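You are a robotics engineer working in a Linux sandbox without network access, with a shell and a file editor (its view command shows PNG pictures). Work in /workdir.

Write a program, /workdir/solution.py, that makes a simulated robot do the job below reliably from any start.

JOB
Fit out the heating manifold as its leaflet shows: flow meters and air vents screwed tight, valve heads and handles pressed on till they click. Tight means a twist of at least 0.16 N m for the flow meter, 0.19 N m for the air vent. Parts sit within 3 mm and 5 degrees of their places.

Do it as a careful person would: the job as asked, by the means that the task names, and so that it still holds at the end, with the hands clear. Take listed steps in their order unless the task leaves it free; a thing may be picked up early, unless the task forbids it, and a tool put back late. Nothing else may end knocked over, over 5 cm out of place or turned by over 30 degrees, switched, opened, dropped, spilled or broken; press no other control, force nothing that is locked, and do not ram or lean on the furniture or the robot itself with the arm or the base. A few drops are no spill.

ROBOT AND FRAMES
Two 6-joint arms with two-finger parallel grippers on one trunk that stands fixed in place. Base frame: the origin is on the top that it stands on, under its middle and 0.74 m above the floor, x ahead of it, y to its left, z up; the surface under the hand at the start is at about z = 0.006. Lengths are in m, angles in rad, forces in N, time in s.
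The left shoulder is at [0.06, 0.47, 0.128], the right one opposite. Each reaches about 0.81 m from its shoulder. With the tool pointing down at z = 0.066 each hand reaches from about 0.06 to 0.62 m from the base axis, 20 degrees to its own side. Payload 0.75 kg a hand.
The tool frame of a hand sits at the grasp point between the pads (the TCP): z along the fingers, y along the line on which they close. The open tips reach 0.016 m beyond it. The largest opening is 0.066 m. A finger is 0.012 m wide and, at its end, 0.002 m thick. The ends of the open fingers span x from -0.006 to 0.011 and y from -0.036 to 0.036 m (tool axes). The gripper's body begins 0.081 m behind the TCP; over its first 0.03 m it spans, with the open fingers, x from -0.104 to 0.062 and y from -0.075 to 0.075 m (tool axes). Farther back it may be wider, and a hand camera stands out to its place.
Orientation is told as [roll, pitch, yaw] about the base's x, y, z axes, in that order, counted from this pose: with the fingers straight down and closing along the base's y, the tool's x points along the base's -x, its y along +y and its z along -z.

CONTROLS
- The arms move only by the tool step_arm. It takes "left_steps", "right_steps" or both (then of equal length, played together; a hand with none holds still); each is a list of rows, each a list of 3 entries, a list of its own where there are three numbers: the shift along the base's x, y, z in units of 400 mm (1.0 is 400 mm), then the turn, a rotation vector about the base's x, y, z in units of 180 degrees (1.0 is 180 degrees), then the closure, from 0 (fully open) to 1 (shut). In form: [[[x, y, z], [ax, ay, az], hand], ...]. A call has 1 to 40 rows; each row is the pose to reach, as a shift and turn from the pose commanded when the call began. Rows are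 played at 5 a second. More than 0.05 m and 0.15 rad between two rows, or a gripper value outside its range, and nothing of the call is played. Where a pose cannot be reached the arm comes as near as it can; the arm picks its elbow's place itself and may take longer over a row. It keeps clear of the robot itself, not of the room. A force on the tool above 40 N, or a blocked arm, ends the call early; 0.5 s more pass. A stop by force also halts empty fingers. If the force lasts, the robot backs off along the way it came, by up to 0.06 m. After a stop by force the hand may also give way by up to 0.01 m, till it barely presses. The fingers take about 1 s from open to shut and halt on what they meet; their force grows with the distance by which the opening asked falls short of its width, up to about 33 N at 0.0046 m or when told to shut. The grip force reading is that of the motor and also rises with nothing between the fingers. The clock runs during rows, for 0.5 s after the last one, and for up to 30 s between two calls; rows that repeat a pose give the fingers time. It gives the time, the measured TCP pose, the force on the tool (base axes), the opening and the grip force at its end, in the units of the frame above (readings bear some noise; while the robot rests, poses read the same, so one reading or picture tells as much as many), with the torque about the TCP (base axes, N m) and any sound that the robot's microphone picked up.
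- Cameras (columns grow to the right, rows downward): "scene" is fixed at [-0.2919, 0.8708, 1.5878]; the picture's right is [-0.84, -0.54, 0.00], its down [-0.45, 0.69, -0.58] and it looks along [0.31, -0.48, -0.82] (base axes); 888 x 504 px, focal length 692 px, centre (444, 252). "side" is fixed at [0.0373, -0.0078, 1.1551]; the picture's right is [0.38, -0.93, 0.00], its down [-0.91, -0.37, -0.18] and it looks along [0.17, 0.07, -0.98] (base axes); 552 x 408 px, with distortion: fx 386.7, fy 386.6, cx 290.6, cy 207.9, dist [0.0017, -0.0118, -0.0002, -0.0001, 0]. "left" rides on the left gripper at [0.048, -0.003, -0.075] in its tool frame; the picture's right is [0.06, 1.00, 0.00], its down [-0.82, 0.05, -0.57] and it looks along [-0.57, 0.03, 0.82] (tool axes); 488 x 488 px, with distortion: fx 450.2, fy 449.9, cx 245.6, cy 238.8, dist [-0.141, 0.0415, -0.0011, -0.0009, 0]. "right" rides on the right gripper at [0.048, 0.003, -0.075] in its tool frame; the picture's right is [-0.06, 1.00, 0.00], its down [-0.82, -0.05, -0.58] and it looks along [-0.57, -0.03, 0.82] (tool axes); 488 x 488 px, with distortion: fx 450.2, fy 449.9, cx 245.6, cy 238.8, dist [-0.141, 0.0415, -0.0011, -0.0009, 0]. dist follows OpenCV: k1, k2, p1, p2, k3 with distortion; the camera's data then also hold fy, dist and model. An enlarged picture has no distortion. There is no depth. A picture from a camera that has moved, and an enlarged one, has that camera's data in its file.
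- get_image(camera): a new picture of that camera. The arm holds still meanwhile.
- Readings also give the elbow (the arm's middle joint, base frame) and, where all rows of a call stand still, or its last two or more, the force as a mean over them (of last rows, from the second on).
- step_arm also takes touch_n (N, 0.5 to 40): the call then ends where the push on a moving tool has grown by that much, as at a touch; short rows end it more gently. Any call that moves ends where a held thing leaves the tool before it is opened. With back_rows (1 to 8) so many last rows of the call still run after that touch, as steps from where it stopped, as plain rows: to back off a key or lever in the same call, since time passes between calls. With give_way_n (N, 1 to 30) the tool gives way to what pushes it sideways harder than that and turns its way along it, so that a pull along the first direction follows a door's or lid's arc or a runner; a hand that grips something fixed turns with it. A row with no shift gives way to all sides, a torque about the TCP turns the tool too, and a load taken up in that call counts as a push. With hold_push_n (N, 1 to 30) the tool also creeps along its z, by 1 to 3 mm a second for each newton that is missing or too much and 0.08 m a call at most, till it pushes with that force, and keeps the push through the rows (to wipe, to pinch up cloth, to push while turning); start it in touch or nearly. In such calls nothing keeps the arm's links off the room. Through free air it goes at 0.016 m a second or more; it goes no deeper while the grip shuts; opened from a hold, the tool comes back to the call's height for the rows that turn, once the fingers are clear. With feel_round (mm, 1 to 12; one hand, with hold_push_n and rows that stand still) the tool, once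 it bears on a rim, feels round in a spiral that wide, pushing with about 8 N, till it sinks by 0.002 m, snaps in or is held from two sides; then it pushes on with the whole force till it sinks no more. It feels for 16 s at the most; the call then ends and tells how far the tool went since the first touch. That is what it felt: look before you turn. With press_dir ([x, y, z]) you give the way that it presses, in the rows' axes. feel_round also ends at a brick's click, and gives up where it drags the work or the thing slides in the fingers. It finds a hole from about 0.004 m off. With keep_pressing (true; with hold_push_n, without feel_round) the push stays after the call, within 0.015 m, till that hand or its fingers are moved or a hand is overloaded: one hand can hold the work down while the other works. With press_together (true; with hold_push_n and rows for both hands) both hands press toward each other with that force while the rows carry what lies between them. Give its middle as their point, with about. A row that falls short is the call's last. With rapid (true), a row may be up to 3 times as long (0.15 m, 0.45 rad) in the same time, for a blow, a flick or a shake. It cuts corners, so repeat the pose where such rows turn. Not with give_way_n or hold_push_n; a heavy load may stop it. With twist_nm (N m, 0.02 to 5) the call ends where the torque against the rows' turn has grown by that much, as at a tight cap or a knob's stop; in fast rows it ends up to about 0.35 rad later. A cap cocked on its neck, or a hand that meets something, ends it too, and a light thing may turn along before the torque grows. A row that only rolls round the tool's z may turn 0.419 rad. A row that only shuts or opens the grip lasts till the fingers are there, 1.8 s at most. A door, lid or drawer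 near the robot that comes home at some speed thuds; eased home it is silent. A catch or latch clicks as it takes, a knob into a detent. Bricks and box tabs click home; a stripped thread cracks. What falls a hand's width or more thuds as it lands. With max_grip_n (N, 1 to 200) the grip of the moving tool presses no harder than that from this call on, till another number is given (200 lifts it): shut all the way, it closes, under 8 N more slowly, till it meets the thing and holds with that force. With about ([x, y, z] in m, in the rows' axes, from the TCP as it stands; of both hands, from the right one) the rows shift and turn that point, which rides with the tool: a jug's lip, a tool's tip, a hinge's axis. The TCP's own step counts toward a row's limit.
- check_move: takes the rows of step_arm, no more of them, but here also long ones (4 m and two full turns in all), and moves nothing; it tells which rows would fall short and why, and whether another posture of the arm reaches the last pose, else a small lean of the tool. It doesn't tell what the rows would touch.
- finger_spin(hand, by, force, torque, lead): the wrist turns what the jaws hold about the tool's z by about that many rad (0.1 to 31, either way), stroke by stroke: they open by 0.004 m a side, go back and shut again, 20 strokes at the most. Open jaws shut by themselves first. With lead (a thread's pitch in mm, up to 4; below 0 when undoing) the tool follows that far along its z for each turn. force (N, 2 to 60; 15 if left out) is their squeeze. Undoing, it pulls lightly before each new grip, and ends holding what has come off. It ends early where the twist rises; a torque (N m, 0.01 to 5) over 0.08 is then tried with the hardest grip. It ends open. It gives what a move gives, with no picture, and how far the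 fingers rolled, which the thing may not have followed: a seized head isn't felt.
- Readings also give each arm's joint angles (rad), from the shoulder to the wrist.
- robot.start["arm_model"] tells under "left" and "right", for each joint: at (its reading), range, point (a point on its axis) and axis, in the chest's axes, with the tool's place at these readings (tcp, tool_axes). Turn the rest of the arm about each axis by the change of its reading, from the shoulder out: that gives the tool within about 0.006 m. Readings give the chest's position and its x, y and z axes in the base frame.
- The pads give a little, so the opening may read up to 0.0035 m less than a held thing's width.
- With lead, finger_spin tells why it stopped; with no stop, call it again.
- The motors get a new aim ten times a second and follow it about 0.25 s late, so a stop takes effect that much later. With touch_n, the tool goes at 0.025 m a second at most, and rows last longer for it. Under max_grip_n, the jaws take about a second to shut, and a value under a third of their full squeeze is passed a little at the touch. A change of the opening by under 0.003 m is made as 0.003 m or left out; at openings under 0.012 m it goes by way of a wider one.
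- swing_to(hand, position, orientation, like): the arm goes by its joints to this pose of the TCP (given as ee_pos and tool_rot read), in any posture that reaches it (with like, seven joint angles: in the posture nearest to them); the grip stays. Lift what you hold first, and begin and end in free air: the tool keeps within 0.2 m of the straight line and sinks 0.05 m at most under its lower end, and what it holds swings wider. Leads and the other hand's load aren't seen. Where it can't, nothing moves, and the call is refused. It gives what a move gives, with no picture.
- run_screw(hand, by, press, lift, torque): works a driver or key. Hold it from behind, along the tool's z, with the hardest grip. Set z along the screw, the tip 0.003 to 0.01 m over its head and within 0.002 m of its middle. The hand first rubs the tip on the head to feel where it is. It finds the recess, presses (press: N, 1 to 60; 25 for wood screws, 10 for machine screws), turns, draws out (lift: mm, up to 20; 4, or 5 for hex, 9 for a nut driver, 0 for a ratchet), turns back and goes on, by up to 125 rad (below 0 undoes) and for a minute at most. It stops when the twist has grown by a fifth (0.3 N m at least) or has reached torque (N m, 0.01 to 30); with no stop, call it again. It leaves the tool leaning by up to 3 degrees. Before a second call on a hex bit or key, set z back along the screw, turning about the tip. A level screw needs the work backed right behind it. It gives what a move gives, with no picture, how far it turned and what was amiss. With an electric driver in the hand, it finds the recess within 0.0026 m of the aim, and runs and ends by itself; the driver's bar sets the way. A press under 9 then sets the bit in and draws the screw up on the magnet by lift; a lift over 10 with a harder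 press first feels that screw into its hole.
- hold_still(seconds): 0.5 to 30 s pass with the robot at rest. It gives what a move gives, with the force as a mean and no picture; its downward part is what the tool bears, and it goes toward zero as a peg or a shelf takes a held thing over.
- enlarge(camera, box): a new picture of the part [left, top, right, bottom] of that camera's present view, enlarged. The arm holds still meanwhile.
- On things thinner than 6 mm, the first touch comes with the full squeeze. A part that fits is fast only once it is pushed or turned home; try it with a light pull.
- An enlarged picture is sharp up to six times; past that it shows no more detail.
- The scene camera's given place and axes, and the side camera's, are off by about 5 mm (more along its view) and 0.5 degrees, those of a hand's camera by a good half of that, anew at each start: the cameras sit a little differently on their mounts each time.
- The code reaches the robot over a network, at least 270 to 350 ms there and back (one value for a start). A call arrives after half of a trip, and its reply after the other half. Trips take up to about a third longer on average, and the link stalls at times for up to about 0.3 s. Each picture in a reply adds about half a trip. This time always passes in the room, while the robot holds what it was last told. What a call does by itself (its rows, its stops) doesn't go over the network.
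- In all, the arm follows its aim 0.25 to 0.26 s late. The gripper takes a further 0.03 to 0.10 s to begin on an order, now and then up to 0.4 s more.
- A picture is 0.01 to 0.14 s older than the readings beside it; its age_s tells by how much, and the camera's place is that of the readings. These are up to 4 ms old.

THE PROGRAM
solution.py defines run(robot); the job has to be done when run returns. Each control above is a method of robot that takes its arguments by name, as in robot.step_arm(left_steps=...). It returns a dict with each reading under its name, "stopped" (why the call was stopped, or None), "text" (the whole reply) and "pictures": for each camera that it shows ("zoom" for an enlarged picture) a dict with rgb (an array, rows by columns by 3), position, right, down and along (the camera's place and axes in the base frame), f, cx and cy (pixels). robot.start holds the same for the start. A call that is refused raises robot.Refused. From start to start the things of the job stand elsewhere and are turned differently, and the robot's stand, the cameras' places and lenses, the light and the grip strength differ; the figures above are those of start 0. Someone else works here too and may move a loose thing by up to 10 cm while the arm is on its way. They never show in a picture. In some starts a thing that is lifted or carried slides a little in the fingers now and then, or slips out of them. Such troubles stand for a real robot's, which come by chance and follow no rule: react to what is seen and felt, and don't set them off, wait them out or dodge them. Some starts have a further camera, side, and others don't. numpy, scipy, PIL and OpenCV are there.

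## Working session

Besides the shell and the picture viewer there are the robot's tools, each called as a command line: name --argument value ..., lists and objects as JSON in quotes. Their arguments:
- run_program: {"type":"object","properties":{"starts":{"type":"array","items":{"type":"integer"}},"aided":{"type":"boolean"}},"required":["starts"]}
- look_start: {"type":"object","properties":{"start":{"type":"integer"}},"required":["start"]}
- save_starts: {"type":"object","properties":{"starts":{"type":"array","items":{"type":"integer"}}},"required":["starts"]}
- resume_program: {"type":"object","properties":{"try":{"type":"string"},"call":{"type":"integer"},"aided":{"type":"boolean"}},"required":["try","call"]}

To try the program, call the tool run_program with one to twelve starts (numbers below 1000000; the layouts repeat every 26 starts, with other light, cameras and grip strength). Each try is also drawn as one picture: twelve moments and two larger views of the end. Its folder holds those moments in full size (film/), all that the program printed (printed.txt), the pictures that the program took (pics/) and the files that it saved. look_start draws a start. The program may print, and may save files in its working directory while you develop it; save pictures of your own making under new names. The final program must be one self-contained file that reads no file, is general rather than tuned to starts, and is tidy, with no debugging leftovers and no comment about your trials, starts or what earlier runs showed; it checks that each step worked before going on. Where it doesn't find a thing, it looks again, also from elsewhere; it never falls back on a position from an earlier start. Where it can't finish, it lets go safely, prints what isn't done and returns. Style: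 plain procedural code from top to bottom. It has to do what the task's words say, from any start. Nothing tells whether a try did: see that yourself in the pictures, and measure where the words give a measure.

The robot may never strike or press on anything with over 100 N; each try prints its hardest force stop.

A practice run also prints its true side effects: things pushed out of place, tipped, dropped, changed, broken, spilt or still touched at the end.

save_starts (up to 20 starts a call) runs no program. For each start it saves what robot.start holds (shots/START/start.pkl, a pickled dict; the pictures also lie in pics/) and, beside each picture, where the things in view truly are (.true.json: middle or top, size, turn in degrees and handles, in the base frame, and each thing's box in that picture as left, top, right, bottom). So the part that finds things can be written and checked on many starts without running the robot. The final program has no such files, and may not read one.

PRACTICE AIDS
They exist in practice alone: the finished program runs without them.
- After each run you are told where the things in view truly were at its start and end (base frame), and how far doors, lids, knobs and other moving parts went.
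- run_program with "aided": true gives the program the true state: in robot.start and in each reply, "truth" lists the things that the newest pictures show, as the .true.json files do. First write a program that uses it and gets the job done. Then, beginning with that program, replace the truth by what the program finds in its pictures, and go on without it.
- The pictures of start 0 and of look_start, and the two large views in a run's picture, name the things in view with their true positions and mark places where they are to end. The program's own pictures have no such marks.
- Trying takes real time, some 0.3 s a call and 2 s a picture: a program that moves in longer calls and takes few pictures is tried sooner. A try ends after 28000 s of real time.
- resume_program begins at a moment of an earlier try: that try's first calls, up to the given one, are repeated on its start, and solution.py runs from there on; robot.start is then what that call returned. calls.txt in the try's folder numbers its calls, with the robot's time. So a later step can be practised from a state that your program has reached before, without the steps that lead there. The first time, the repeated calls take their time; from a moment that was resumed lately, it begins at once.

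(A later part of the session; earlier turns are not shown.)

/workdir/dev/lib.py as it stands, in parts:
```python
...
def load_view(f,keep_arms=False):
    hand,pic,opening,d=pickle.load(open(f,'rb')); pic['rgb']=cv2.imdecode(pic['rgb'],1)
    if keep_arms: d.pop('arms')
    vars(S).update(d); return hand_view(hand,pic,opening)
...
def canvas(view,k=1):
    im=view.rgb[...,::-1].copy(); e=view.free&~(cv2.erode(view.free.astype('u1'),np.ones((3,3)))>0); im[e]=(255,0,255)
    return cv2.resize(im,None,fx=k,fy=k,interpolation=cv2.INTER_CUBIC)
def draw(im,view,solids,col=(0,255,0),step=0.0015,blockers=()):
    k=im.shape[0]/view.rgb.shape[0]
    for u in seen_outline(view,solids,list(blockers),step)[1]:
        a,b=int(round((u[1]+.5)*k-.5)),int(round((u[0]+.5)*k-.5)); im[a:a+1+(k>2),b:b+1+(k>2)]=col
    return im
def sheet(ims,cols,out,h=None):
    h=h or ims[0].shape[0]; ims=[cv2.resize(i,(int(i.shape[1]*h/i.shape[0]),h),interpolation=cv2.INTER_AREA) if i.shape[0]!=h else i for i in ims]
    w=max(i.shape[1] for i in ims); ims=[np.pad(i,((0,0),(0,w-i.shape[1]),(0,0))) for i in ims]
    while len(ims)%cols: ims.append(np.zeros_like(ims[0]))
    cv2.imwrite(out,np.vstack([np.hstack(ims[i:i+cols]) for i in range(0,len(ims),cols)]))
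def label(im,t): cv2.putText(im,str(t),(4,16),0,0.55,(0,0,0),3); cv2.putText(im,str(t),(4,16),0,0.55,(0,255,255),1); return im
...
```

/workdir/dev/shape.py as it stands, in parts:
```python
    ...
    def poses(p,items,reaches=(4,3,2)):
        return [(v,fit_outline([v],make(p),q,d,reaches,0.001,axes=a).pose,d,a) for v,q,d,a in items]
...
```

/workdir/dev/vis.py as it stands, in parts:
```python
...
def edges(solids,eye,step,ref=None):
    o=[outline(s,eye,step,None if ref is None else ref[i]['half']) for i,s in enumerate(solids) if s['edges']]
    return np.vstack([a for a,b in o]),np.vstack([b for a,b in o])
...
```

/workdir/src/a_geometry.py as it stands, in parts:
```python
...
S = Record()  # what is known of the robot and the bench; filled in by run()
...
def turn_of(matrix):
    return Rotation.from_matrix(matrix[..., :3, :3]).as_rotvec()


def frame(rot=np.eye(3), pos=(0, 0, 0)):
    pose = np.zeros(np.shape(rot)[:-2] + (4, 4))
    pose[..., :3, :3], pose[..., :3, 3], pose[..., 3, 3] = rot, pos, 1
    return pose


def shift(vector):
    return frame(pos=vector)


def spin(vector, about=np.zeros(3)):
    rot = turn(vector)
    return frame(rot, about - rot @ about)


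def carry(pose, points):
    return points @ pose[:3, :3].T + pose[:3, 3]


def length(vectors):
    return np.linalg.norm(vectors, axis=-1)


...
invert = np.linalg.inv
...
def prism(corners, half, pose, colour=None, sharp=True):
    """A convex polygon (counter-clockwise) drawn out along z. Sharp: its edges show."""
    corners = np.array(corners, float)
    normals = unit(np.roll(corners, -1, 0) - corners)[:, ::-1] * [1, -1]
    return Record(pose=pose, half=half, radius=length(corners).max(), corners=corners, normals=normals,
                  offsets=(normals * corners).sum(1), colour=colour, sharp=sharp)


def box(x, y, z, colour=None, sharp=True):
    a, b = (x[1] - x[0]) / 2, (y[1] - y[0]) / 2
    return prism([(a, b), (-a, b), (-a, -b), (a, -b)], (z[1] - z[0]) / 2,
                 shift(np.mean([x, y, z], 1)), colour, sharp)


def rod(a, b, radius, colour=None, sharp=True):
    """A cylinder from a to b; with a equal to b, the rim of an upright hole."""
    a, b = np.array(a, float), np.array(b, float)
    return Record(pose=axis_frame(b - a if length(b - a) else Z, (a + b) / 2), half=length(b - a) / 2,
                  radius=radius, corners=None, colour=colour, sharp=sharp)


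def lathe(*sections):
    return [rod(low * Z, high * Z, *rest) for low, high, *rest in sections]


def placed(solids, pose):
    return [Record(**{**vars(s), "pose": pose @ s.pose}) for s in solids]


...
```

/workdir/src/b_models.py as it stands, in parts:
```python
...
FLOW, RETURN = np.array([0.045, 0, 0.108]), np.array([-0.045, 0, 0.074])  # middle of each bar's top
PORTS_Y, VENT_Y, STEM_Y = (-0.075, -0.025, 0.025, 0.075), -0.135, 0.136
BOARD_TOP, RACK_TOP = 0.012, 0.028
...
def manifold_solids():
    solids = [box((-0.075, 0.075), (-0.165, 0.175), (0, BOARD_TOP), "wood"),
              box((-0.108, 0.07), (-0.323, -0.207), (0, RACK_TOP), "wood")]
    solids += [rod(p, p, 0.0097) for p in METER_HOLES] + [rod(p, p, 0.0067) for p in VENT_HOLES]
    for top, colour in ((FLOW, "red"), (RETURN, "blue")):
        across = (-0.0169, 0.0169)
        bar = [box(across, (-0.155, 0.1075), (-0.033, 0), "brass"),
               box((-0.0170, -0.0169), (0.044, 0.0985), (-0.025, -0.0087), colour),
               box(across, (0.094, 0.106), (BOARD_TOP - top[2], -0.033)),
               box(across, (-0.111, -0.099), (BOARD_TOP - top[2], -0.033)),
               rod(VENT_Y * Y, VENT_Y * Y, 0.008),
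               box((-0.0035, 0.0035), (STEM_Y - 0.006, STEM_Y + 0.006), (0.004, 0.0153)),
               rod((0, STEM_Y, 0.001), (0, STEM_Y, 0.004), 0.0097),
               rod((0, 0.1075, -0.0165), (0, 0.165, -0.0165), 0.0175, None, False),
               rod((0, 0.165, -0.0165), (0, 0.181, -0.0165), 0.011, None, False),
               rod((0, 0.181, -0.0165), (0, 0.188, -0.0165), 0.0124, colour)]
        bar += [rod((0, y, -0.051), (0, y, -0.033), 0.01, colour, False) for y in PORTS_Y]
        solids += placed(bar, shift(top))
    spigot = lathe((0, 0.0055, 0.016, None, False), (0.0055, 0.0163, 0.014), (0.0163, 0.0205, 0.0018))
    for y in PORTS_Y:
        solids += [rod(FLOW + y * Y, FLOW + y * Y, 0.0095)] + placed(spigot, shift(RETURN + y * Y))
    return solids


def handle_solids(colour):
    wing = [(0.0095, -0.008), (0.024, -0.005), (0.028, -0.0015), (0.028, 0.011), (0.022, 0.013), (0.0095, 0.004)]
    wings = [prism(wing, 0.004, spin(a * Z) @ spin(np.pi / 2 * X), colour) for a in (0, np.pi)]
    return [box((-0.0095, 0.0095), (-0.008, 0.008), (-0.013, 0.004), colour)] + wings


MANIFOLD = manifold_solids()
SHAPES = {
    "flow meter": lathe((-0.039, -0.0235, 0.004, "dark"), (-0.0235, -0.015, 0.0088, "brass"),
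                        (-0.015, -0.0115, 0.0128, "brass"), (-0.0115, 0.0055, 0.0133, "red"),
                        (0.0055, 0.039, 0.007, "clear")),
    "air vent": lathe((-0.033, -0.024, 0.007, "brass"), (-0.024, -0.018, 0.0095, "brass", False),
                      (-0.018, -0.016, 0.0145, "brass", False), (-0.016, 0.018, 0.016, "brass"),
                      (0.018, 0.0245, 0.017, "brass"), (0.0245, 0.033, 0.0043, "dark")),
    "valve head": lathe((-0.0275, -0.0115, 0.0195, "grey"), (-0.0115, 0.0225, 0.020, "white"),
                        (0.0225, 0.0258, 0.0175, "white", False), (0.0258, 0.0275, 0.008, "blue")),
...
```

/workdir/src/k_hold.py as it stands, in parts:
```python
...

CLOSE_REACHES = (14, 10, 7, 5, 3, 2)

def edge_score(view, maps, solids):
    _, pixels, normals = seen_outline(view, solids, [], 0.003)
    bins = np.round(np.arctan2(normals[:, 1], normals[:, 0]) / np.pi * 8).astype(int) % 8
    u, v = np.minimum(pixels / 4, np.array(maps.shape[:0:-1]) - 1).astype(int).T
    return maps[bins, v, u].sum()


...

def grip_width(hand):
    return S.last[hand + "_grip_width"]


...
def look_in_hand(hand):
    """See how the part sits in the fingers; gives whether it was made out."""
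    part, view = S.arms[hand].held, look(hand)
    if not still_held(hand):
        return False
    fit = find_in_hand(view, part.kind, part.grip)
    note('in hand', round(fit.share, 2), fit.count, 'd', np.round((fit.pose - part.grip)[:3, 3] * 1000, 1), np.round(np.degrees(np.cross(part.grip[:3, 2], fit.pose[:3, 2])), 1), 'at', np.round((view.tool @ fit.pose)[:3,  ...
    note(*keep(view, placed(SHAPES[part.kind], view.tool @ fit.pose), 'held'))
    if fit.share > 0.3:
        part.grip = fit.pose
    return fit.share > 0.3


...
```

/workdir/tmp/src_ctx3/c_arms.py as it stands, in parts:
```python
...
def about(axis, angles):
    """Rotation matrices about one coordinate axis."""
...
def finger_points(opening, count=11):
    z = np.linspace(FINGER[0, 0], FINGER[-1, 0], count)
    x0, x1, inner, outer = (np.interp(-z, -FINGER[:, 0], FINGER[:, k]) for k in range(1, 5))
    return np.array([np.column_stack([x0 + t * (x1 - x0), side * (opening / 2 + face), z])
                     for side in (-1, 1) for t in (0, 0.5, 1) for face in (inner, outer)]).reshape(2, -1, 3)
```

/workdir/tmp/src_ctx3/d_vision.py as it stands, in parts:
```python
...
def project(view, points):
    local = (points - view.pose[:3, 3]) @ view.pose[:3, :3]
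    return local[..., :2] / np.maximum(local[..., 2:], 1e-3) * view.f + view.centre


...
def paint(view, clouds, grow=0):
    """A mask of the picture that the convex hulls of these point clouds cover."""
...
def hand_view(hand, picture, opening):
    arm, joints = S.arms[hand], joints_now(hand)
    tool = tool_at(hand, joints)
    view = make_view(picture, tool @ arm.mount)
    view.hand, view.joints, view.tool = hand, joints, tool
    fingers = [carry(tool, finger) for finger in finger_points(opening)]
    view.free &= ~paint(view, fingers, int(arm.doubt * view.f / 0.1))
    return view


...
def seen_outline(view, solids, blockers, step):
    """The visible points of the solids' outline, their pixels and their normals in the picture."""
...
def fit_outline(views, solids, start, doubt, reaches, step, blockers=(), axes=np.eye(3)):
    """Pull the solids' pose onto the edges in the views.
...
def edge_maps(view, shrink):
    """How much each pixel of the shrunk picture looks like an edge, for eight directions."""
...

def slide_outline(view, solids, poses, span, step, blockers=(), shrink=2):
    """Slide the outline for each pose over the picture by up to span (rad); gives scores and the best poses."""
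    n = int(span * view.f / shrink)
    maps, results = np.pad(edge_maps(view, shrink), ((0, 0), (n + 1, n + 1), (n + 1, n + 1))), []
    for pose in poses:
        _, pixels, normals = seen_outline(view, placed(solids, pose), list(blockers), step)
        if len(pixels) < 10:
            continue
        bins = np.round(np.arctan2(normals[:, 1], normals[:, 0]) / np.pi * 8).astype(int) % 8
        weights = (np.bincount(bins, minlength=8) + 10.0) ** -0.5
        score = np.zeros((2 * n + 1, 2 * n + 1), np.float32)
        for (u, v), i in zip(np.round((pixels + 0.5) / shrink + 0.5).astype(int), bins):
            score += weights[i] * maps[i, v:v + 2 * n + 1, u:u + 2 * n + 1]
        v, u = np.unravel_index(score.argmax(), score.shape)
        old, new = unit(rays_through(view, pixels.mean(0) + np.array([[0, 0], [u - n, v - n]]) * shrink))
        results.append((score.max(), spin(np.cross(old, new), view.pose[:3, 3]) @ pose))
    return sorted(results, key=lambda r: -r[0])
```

View /workdir/tmp/a.png

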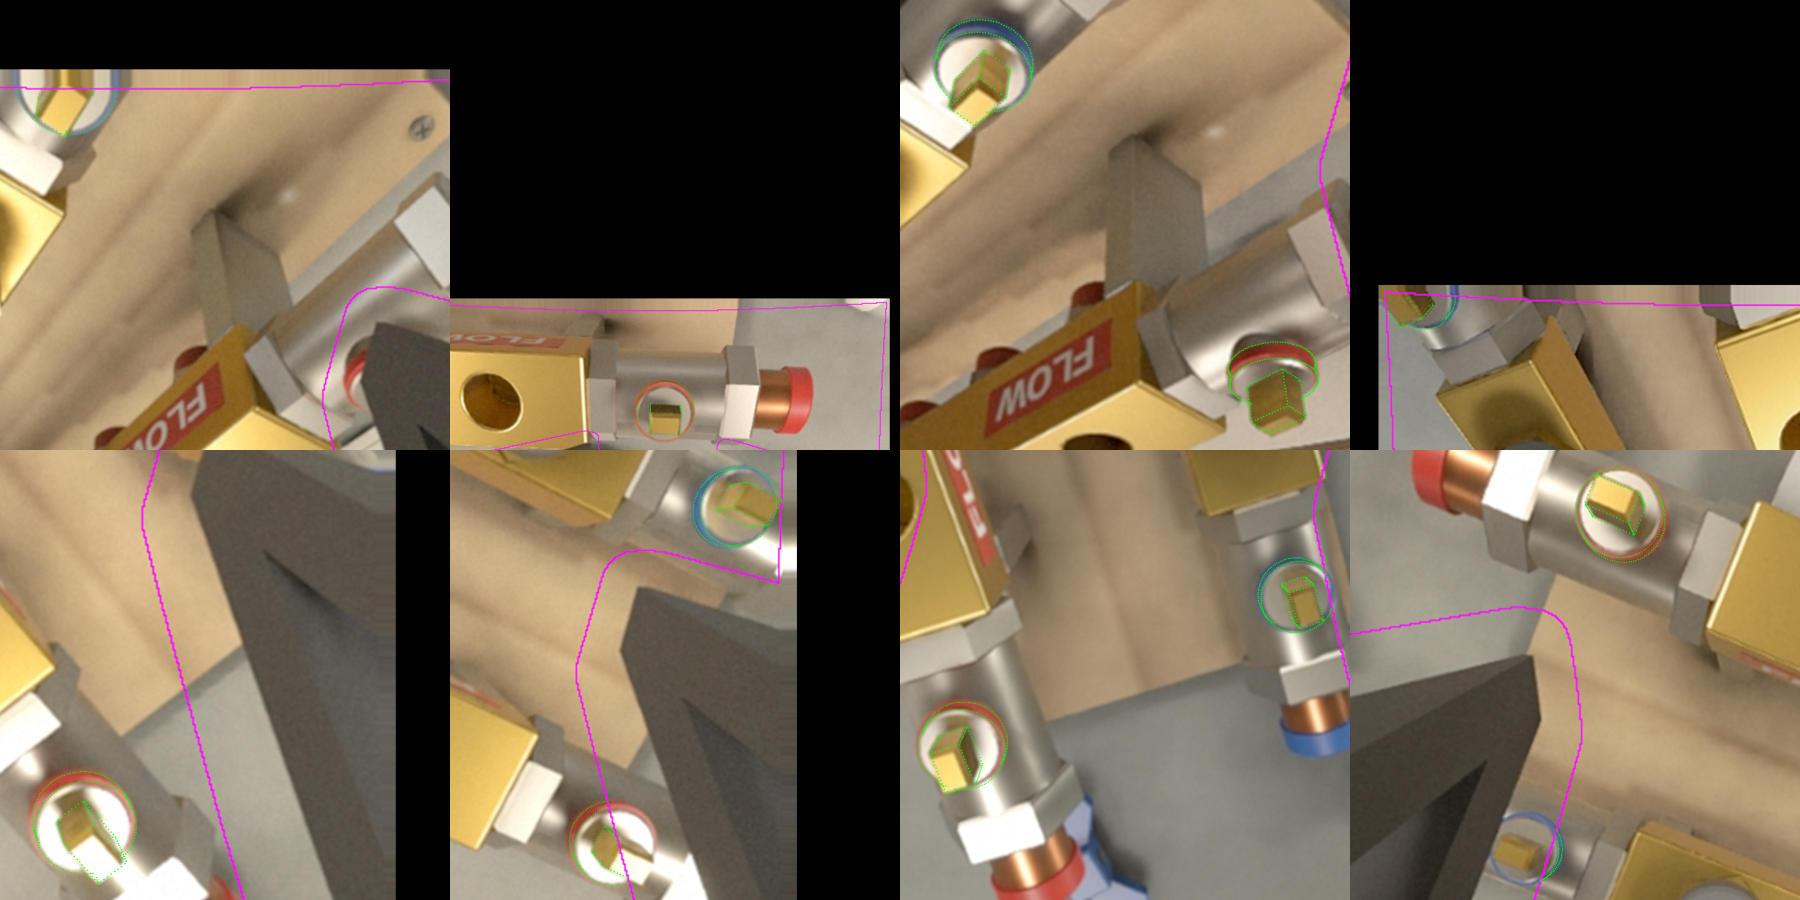

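```bash
cd /workdir; cp -r src tmp/src_ctx4; python3 - <<'E'
import re
def sub(f,a,b,n=1):
    s=open(f).read(); assert a in s,(f,a); open(f,'w').write(s.replace(a,b) if n==0 else s.replace(a,b,n))
f='src/b_models.py'
sub(f,'-0.135, 0.136','-0.135, 0.1354')
sub(f,'box((-0.0035, 0.0035), (STEM_Y - 0.006, STEM_Y + 0.006), (0.004, 0.0153)),','box((-0.0035, 0.0035), (STEM_Y - 0.005, STEM_Y + 0.005), (0.005, 0.015)),')
sub(f,'rod((0, STEM_Y, 0.001), (0, STEM_Y, 0.004), 0.0097),','rod((0, STEM_Y, 0.001), (0, STEM_Y, 0.005), 0.01),')
s=open(f).read(); a=s.index('def handle_solids'); b=s.index('MANIFOLD =')
s=s[:a]+'''def handle_solids(colour):
    wing = [(0.0093, -0.0088), (0.0246, -0.0056), (0.0281, -0.0015), (0.0276, 0.0113), (0.0224, 0.013), (0.0093, 0.0037)]
    wings = [prism(wing, 0.003, spin(a * Z) @ spin(np.pi / 2 * X), colour) for a in (0, np.pi)]
    return [box((-0.0093, 0.0093), (-0.0078, 0.0078), (-0.013, 0.004), colour), rod(0.004 * Z, 0.0052 * Z, 0.0036, "grey")] + wings


'''+s[b:]
a=s.index('    "air vent": lathe'); b=s.index('    "valve head": lathe')
s=s[:a]+'''    "air vent": lathe((-0.033, -0.024, 0.0068, "brass"), (-0.024, -0.0175, 0.0095, "brass", False),
                      (-0.0175, -0.015, 0.014, "brass", False), (-0.015, 0.0173, 0.016, "brass"),
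                      (0.0173, 0.0238, 0.017, "brass"), (0.0238, 0.0251, 0.0158, "brass"), (0.0251, 0.033, 0.0044, "dark")),
'''+s[b:]
open(f,'w').write(s)

f='src/d_vision.py'
s=open(f).read()
s=s.replace('''    view.hand, view.joints, view.tool = hand, joints, tool
    fingers = [carry(tool, finger) for finger in finger_points(opening)]
    view.free &= ~paint(view, fingers, int(arm.doubt * view.f / 0.1))
''','''    view.hand, view.joints, view.tool, view.whole = hand, joints, tool, view.free
    fingers = [carry(tool, finger) for finger in finger_points(opening)]
    view.free = view.whole & ~paint(view, fingers, int(arm.doubt * view.f / 0.1))
''')
s=s.replace('''def slide_outline(''','''def direction_bins(normals):
    return np.round(np.arctan2(normals[:, 1], normals[:, 0]) / np.pi * 8).astype(int) % 8


def likely_poses(view, solids, poses, shifts, blockers, count):
    """Of the poses, each moved by each of the shifts, some unlike ones whose outline lies best on edges."""
    maps, scores = edge_maps(view, 2), np.zeros((len(poses), len(shifts)))
    for score, pose in zip(scores, poses):
        points, _, normals = seen_outline(view, placed(solids, pose), blockers, 0.002)
        u, v = np.moveaxis(np.clip(project(view, points + shifts[:, None]) / 2 + 0.25, 0, len(maps[0]) - 1).astype(int), -1, 0)
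        score += maps[direction_bins(normals), v, u].sum(1) / (len(points) + 30) ** 0.7
    chosen = []
    for _ in range(count):
        i, j = np.unravel_index(scores.argmax(), scores.shape)
        chosen.append(shift(shifts[j]) @ poses[i])
        alike = length(turn_of(poses @ invert(poses[i]))) < 0.1
        scores[np.ix_(alike, length(shifts - shifts[j]) < 0.0025)] = -np.inf
    return chosen


def slide_outline(''')
s=s.replace('''        bins = np.round(np.arctan2(normals[:, 1], normals[:, 0]) / np.pi * 8).astype(int) % 8
        weights''','''        bins = direction_bins(normals)
        weights''')
open(f,'w').write(s)

f='src/k_hold.py'
s=open(f).read(); a=s.index('CLOSE_REACHES'); b=s.index('def grip_width')
s=s[:a]+'''CLOSE_REACHES = (7, 5, 3, 2, 2)
STEPS = np.arange(-0.015, 0.0151, 0.001)


def find_in_hand(view, kind, grip, opening):
    """The fit of a held part that may have slid between the pads or pivoted on them; its pose is in the tool frame."""
    def merit(fit):
        moved = invert(view.tool @ grip) @ fit.pose
        return fit.share * fit.count ** 0.3 / (1 + 8 * length(moved[:3, 3]) + 0.15 * length(turn_of(moved)))

    view, axes = Record(**{**vars(view), "free": view.whole}), view.tool[:3, :3]
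    fingers = [box((-0.012, 0.014), sorted(side * (opening / 2 + np.array([0.002, 0.03]))), (-0.05, 0.016)) for side in (-1, 1)]
    blockers = placed(fingers, view.tool) + MANIFOLD
    pivoted = view.tool @ shift(grip[:3, 3]) @ frame(about(1, np.linspace(-0.6, 0.6, 21))) @ frame(grip[:3, :3])
    starts = likely_poses(view, SHAPES[kind], pivoted, np.array(list(product(STEPS, [0], STEPS))) @ axes.T, blockers, 7)
    fit = max((fit_outline([view], SHAPES[kind], start, (0.003, 0.0007, 0.003, 0.015, 0.1, 0.015), CLOSE_REACHES, 0.0012,
                           blockers, axes) for start in [view.tool @ grip] + starts), key=merit)
    fit.pose = invert(view.tool) @ fit.pose
    return fit


'''+s[b:]
s=s.replace('find_in_hand(view, part.kind, part.grip)','find_in_hand(view, part.kind, part.grip, grip_width(hand))')
open(f,'w').write(s)
E
cat > dev/held.py <<'E'
"""held.py RUN [from to]: replays in-hand fits, carrying the grip on within a hold"""
exec(open('/workdir/dev/shape.py').read())
run=glob.glob(f'/workdir/runs/{sys.argv[1]}*')[0]; a,b=(int(sys.argv[2]),int(sys.argv[3])) if len(sys.argv)>3 else (0,1e9)
grip=None; items=[]; ims=[]
for f in sorted(glob.glob(run+'/views/*.pkl')):
    n=int(f[-8:-4])
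    if not a<=n<=b: continue
    v=load_view(f); part=S.arms[v.hand].held
    if part is None: grip=None; continue
    if not hasattr(part,'grip'): continue
    if grip is None: grip=part.grip; print()
    t=time.time(); fit=find_in_hand(v,part.kind,grip,S.last[v.hand+'_grip_width'])
    print(n,part.kind,round(fit.share,2),fit.count,'pos',np.round(fit.pose[:3,3]*1000,1),'slant',round(np.degrees(np.arctan2(*fit.pose[[0,2],2])),1),'d',np.round((fit.pose-grip)[:3,3]*1000,1),'at',np.round((v.tool@fit.pose)[:3,3]*1000,1),np.round(np.degrees((v.tool@fit.pose)[:2,2]),1),round(time.time()-t,1))
    grip=fit.pose; v.free=v.whole
    ims.append(label(draw(canvas(v),v,placed(SHAPES[part.kind],v.tool@grip),step=0.0008),n))
sheet(ims,6,'/workdir/tmp/a.png',300)
E
for r in 022 028 029 030; do python3 dev/held.py $r; done
```

```text
118 flow meter 0.44 518 pos [ 0.5 -0.3 11.6] slant -102.0 d [-0.2 -0.3  1. ] at [-111.5 -132.4   68. ] [-41.4  39.4] 0.5
121 flow meter 0.63 529 pos [ 0.2 -0.6 11.2] slant -105.3 d [-0.3 -0.3 -0.4] at [ 39.3 -72.  174.7] [1.3 1.4] 0.5
125 flow meter 0.62 527 pos [ 0.2 -0.6 11.2] slant -105.2 d [ 0.  0. -0.] at [ 44.9 -75.1 149.1] [-0.4  0.1] 0.5
129 flow meter 0.69 401 pos [ 0.2 -0.8 11.7] slant -104.6 d [-0.1 -0.2  0.5] at [ 44.6 -73.4 129.2] [-0.8  0.4] 0.5
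132 flow meter 0.72 400 pos [ 0.2 -0.7 11.6] slant -104.1 d [ 0.   0.1 -0.1] at [ 44.7 -73.5 129.1] [-0.7  0.5] 0.5

115 valve head 0.6 452 pos [ 6.7 -0.   2.9] slant -97.6 d [-0.4 -0.   0.7] at [-125.4  140.6   75. ] [-38.2 -42.7] 0.4
119 valve head 0.66 367 pos [7.7 0.1 9.4] slant -100.0 d [1.  0.1 6.4] at [-42.1  19.8 125.1] [-0.8  2. ] 0.4
123 valve head 0.64 368 pos [7.7 0.1 9.4] slant -100.0 d [-0.  0.  0.] at [-43.7  21.4 119.4] [-1.1  1.3] 0.4
131 valve head 0.66 397 pos [5.  0.  6.9] slant -72.6 d [-2.7 -0.1 -2.5] at [-39.8  14.4 114. ] [  7.5 -16.6] 0.4

115 valve head 0.46 479 pos [-3.5 -0.   3.6] slant 104.5 d [ 0.1 -0.   0.6] at [-128.4  137.9   74.3] [-38.7 -42.2] 0.5
119 valve head 0.53 480 pos [-3.7 -0.   3.8] slant 104.8 d [-0.2  0.   0.1] at [-46.5  22.2 129.8] [ 0.4 -0.5] 0.5
127 valve head 0.54 479 pos [-3.6 -0.   3.7] slant 104.2 d [ 0.  -0.  -0.1] at [-44.1  24.3 117.2] [-0.8  1.4] 0.5
130 valve head 0.56 475 pos [-3.  -0.   3.3] slant 99.3 d [ 0.6  0.  -0.4] at [-45.   24.9 107.1] [ 0.3 -0.9] 0.5

117 air vent 0.58 477 pos [ 3.4 -0.5  2.3] slant -94.5 d [-1.6 -0.5 -0.2] at [ -63.8 -361.6   77.3] [-35.4 -45.1] 0.5
120 air vent 0.54 483 pos [ 1.3 -0.7  4.3] slant -97.8 d [-2.1 -0.1  2.1] at [  41.4 -137.5  180.7] [0.6 0.7] 0.5
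123 air vent 0.49 483 pos [ 1.4 -0.7  4.3] slant -97.6 d [ 0.1 -0.  -0. ] at [  45.  -133.5  149.7] [-3.5 -2.9] 0.5
131 air vent 0.51 421 pos [ 2.  -0.6  4. ] slant -94.6 d [ 0.6  0.  -0.3] at [  48.1 -134.7  140.5] [-2.2 -1.2] 0.5
135 air vent 0.49 475 pos [ 3.5 -0.5  2.4] slant -92.4 d [ 1.5  0.1 -1.6] at [  44.4 -134.5  151.2] [-1.5 -0.3] 0.5
145 air vent 0.57 394 pos [ 2.7 -0.5 -0.4] slant -88.4 d [-0.8  0.  -2.8] at [  46.3 -135.4  137.3] [-0.1  0.6] 0.5
149 air vent 0.55 474 pos [ 2.8 -0.5 -0.4] slant -89.7 d [ 0.1  0.  -0. ] at [  44.6 -138.   148.1] [4.1 4.9] 0.5
159 air vent 0.55 369 pos [ 2.6 -0.3 -2. ] slant -81.4 d [-0.3  0.2 -1.6] at [  45.7 -135.7  137. ] [-0.1  1.1] 0.4
163 air vent 0.5 472 pos [ 2.2 -0.5 -1.3] slant -82.5 d [-0.4 -0.2  0.7] at [-189.3 -182.5   68.4] [49.2 29.2] 0.5

189 air vent 0.66 558 pos [ 2.5 -0.6  7.1] slant 126.5 d [ 0.8 -0.6 -1.7] at [-196.5 -180.5   76.1] [49.5 28.9] 0.6
192 air vent 0.67 559 pos [-0.5 -0.6  9.2] slant 127.8 d [-3.  -0.   2.1] at [ -44.3 -134.7  145.3] [0.3 0.8] 0.6
195 air vent 0.59 559 pos [-0.5 -0.6  8.9] slant 127.8 d [ 0.   0.  -0.3] at [-218.7   20.5   64.2] [57.2  0.1] 0.5

216 air vent 0.64 557 pos [1.3 0.  9.3] slant 127.2 d [ 0.3  0.  -0.3] at [-221.3   17.    72. ] [57.3 -0.3] 0.5
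219 air vent 0.71 561 pos [-1.2  0.  13.8] slant 127.0 d [-2.5 -0.   4.5] at [  44.5 -135.6  179.4] [ 0.7 -0.1] 0.5
222 air vent 0.72 561 pos [-1.2 -0.  13.8] slant 127.0 d [ 0. -0.  0.] at [  44.8 -133.6  151. ] [ 0.7 -0.3] 0.5
229 air vent 0.71 561 pos [-1.2 -0.  13.8] slant 127.0 d [-0. -0. -0.] at [  44.2 -136.3  138.9] [-0.6 -0.1] 0.5

283 air vent 0.48 473 pos [ 6.8  0.2 25.9] slant -100.9 d [0.2 0.1 0.1] at [ 104.3 -305.    64.7] [ 12.2 -56. ] 0.5
286 air vent 0.5 472 pos [ 6.7  0.1 26. ] slant -107.2 d [-0.1 -0.1  0.1] at [-182.3 -180.1   61.3] [ 49.8 -28.3] 0.5

303 air vent 0.65 553 pos [ 0.8 -0.5  5.1] slant 126.9 d [ 0.2 -0.5 -1.3] at [-186.4 -179.6   75.5] [ 50.  -27.9] 0.6
306 air vent 0.67 556 pos [ 1.2 -0.5  5.2] slant 125.3 d [ 0.4 -0.   0.2] at [ -46.  -135.1  148.9] [ 0.9 -1.9] 0.6
309 air vent 0.65 556 pos [ 1.2 -0.6  5.4] slant 125.2 d [-0.  -0.   0.1] at [-221.2   19.5   61.4] [ 49.8 -28.3] 0.6

329 air vent 0.53 555 pos [ 0.3 -0.5  7.3] slant 134.3 d [ 0.4 -0.5 -1.5] at [-217.6   19.8   70. ] [ 50.3 -27.4] 0.5
332 air vent 0.65 555 pos [ 0.4 -0.6  7.3] slant 134.4 d [ 0.1 -0.  -0. ] at [ -44.8 -134.2  155.2] [ 0.  -1.1] 0.6
335 air vent 0.64 555 pos [ 0.4 -0.6  7.2] slant 134.3 d [ 0. -0. -0.] at [ -45.  -133.2  119.1] [ 0.  -0.5] 0.6
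343 air vent 0.59 555 pos [ 0.4 -0.6  7.1] slant 134.2 d [-0.   0.  -0.1] at [ -43.4 -135.3  105.1] [-0.5 -0.4] 0.6

454 red handle 0.63 381 pos [ 1.4 -0.6 11.7] slant 102.2 d [-0.2 -0.  -0.7] at [-219.   163.2   64.5] [57.1  2.4] 0.5
457 red handle 0.63 381 pos [ 1.  -0.5 12.4] slant 98.4 d [-0.3  0.1  0.7] at [-114.1  314.2   57.1] [49.8 28.3] 0.5

474 red handle 0.72 355 pos [ 1.8  0.2 14.4] slant -133.1 d [-0.3  0.2  0.6] at [-112.4  318.8   64.9] [49.4 29. ] 0.5
477 red handle 0.75 354 pos [ 1.7  0.  14.6] slant -133.5 d [-0.1 -0.1  0.2] at [-113.3  270.9   61.1] [-2.2 -0.7] 0.4

494 red handle 0.69 357 pos [ 2.4 -0.   8.1] slant -173.7 d [ 0.2 -0.   0.9] at [-111.8  272.3   69. ] [-0.3  0. ] 0.5
497 red handle 0.65 357 pos [ 2.5 -0.1  7.9] slant -174.2 d [ 0.1 -0.  -0.2] at [ 43.2 137.  171.3] [-0.1  0.8] 0.5
500 red handle 0.69 357 pos [ 2.3 -0.1  8.3] slant -173.7 d [-0.2  0.   0.4] at [ 44.1 139.5 150. ] [-0.   0.5] 0.5
509 red handle 0.65 357 pos [ 2.4 -0.1  8.1] slant -174.0 d [ 0.1 -0.  -0.3] at [ 35.8 153.  122.4] [ -0.8 -11.1] 0.5
513 red handle 0.69 356 pos [ 2.7 -0.1  7.6] slant -174.6 d [ 0.2 -0.  -0.4] at [ 43.7 145.1 170.1] [ -0.3 -19.1] 0.4
521 red handle 0.72 356 pos [ 2.7 -0.1  7.7] slant -174.3 d [-0. -0.  0.] at [ 44.9 140.7 148.1] [  0.  -29.1] 0.5

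545 red handle 0.71 291 pos [ 3.  -0.1 17.8] slant -92.5 d [-1.1 -0.1  1.2] at [122.7 218.   64.7] [-56.4   9.7] 0.4
548 red handle 0.75 288 pos [ 2.8 -0.1 18.1] slant -90.5 d [-0.2 -0.   0.4] at [-112.3  319.6   55.7] [49.  29.3] 0.4

565 red handle 0.7 354 pos [ 2.2  0.1 14.6] slant -134.1 d [0.1 0.1 0.7] at [-118.1  317.2   65.4] [48.9 29.8] 0.5
568 red handle 0.75 354 pos [ 2.1  0.  14.9] slant -134.7 d [-0.1 -0.1  0.3] at [-113.1  270.9   61.2] [2.6 1.6] 0.5

585 red handle 0.69 357 pos [2.7 0.2 9. ] slant -173.3 d [-1.2  0.2  0.6] at [-115.6  270.2   70.8] [-0.2  0.1] 0.4
588 red handle 0.68 356 pos [2.7 0.2 9.1] slant -173.9 d [-0.  -0.   0.1] at [ 40.4 133.7 169. ] [-0.4  1.9] 0.5
591 red handle 0.69 356 pos [2.6 0.1 9.3] slant -172.6 d [-0.1 -0.   0.2] at [ 43.8 134.  146.3] [-0.2  2. ] 0.5
601 red handle 0.65 355 pos [3.6 0.1 7.4] slant -169.5 d [ 1.  -0.1 -1.9] at [ 44.8 135.5 129. ] [-0.7  0.6] 0.5
605 red handle 0.63 355 pos [3.8 0.2 7. ] slant -168.3 d [ 0.2  0.1 -0.4] at [ 44.4 138.1 152.2] [-0.3 -2.6] 0.5
616 red handle 0.64 355 pos [3.6 0.1 7.3] slant -168.5 d [-0.2 -0.1  0.3] at [ 44.7 134.9 128.1] [-2.5 -0.4] 0.5
620 red handle 0.65 355 pos [3.8 0.1 7. ] slant -168.3 d [ 0.2  0.1 -0.3] at [ 43.3 138.4 147.9] [-0.1 -2.4] 0.5
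630 red handle 0.65 356 pos [3.1 0.1 8. ] slant -168.6 d [-0.7 -0.   1. ] at [ 44.7 134.2 127.3] [-1.3 -0.8] 0.5
634 red handle 0.67 357 pos [2.7 0.2 8.4] slant -169.6 d [-0.4  0.1  0.4] at [-146.1  -25.8   60.2] [ 0.2 -1.1] 0.4

659 red handle 0.68 360 pos [ 0.  -0.   9.8] slant 173.1 d [-0.9 -0.   0.3] at [-149.1  -28.3   66.8] [ 0.8 -0.7] 0.4
662 red handle 0.72 360 pos [-0.4 -0.  11.4] slant 172.7 d [-0.4 -0.   1.6] at [ 43.5 134.  178.4] [ 0.2 16.5] 0.5
665 red handle 0.72 360 pos [-0.  -0.1 11.1] slant 173.8 d [ 0.4 -0.  -0.3] at [ 46.2 134.6 151.3] [-0.1 21. ] 0.5
676 red handle 0.78 359 pos [ 0.2 -0.1 10.6] slant 170.5 d [ 0.2  0.  -0.5] at [ 53.1 121.9 128.1] [-1.7 22.5] 0.5
680 red handle 0.83 359 pos [ 0.4 -0.1 10.3] slant 170.9 d [ 0.2 -0.  -0.3] at [ 45.9 132.  155.7] [ 0.  24.7] 0.5
687 red handle 0.78 353 pos [ 0.7 -0.   9.7] slant 163.7 d [ 0.4  0.1 -0.6] at [ 42.4 124.8 135.4] [-0.9 20.1] 0.5
691 red handle 0.81 352 pos [ 0.6 -0.   9.8] slant 163.4 d [-0.1  0.   0.2] at [ 45.2 135.6 154.3] [ 0.2 18.1] 0.5
698 red handle 0.79 353 pos [ 0.6 -0.1  9.9] slant 163.3 d [-0. -0.  0.] at [ 43.  137.4 136.7] [ 0.7 17.8] 0.5
702 red handle 0.81 361 pos [-1.  -0.  12.6] slant 165.7 d [-1.6  0.   2.7] at [-148.8  221.7   66.2] [ -0. -20.] 0.4
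```

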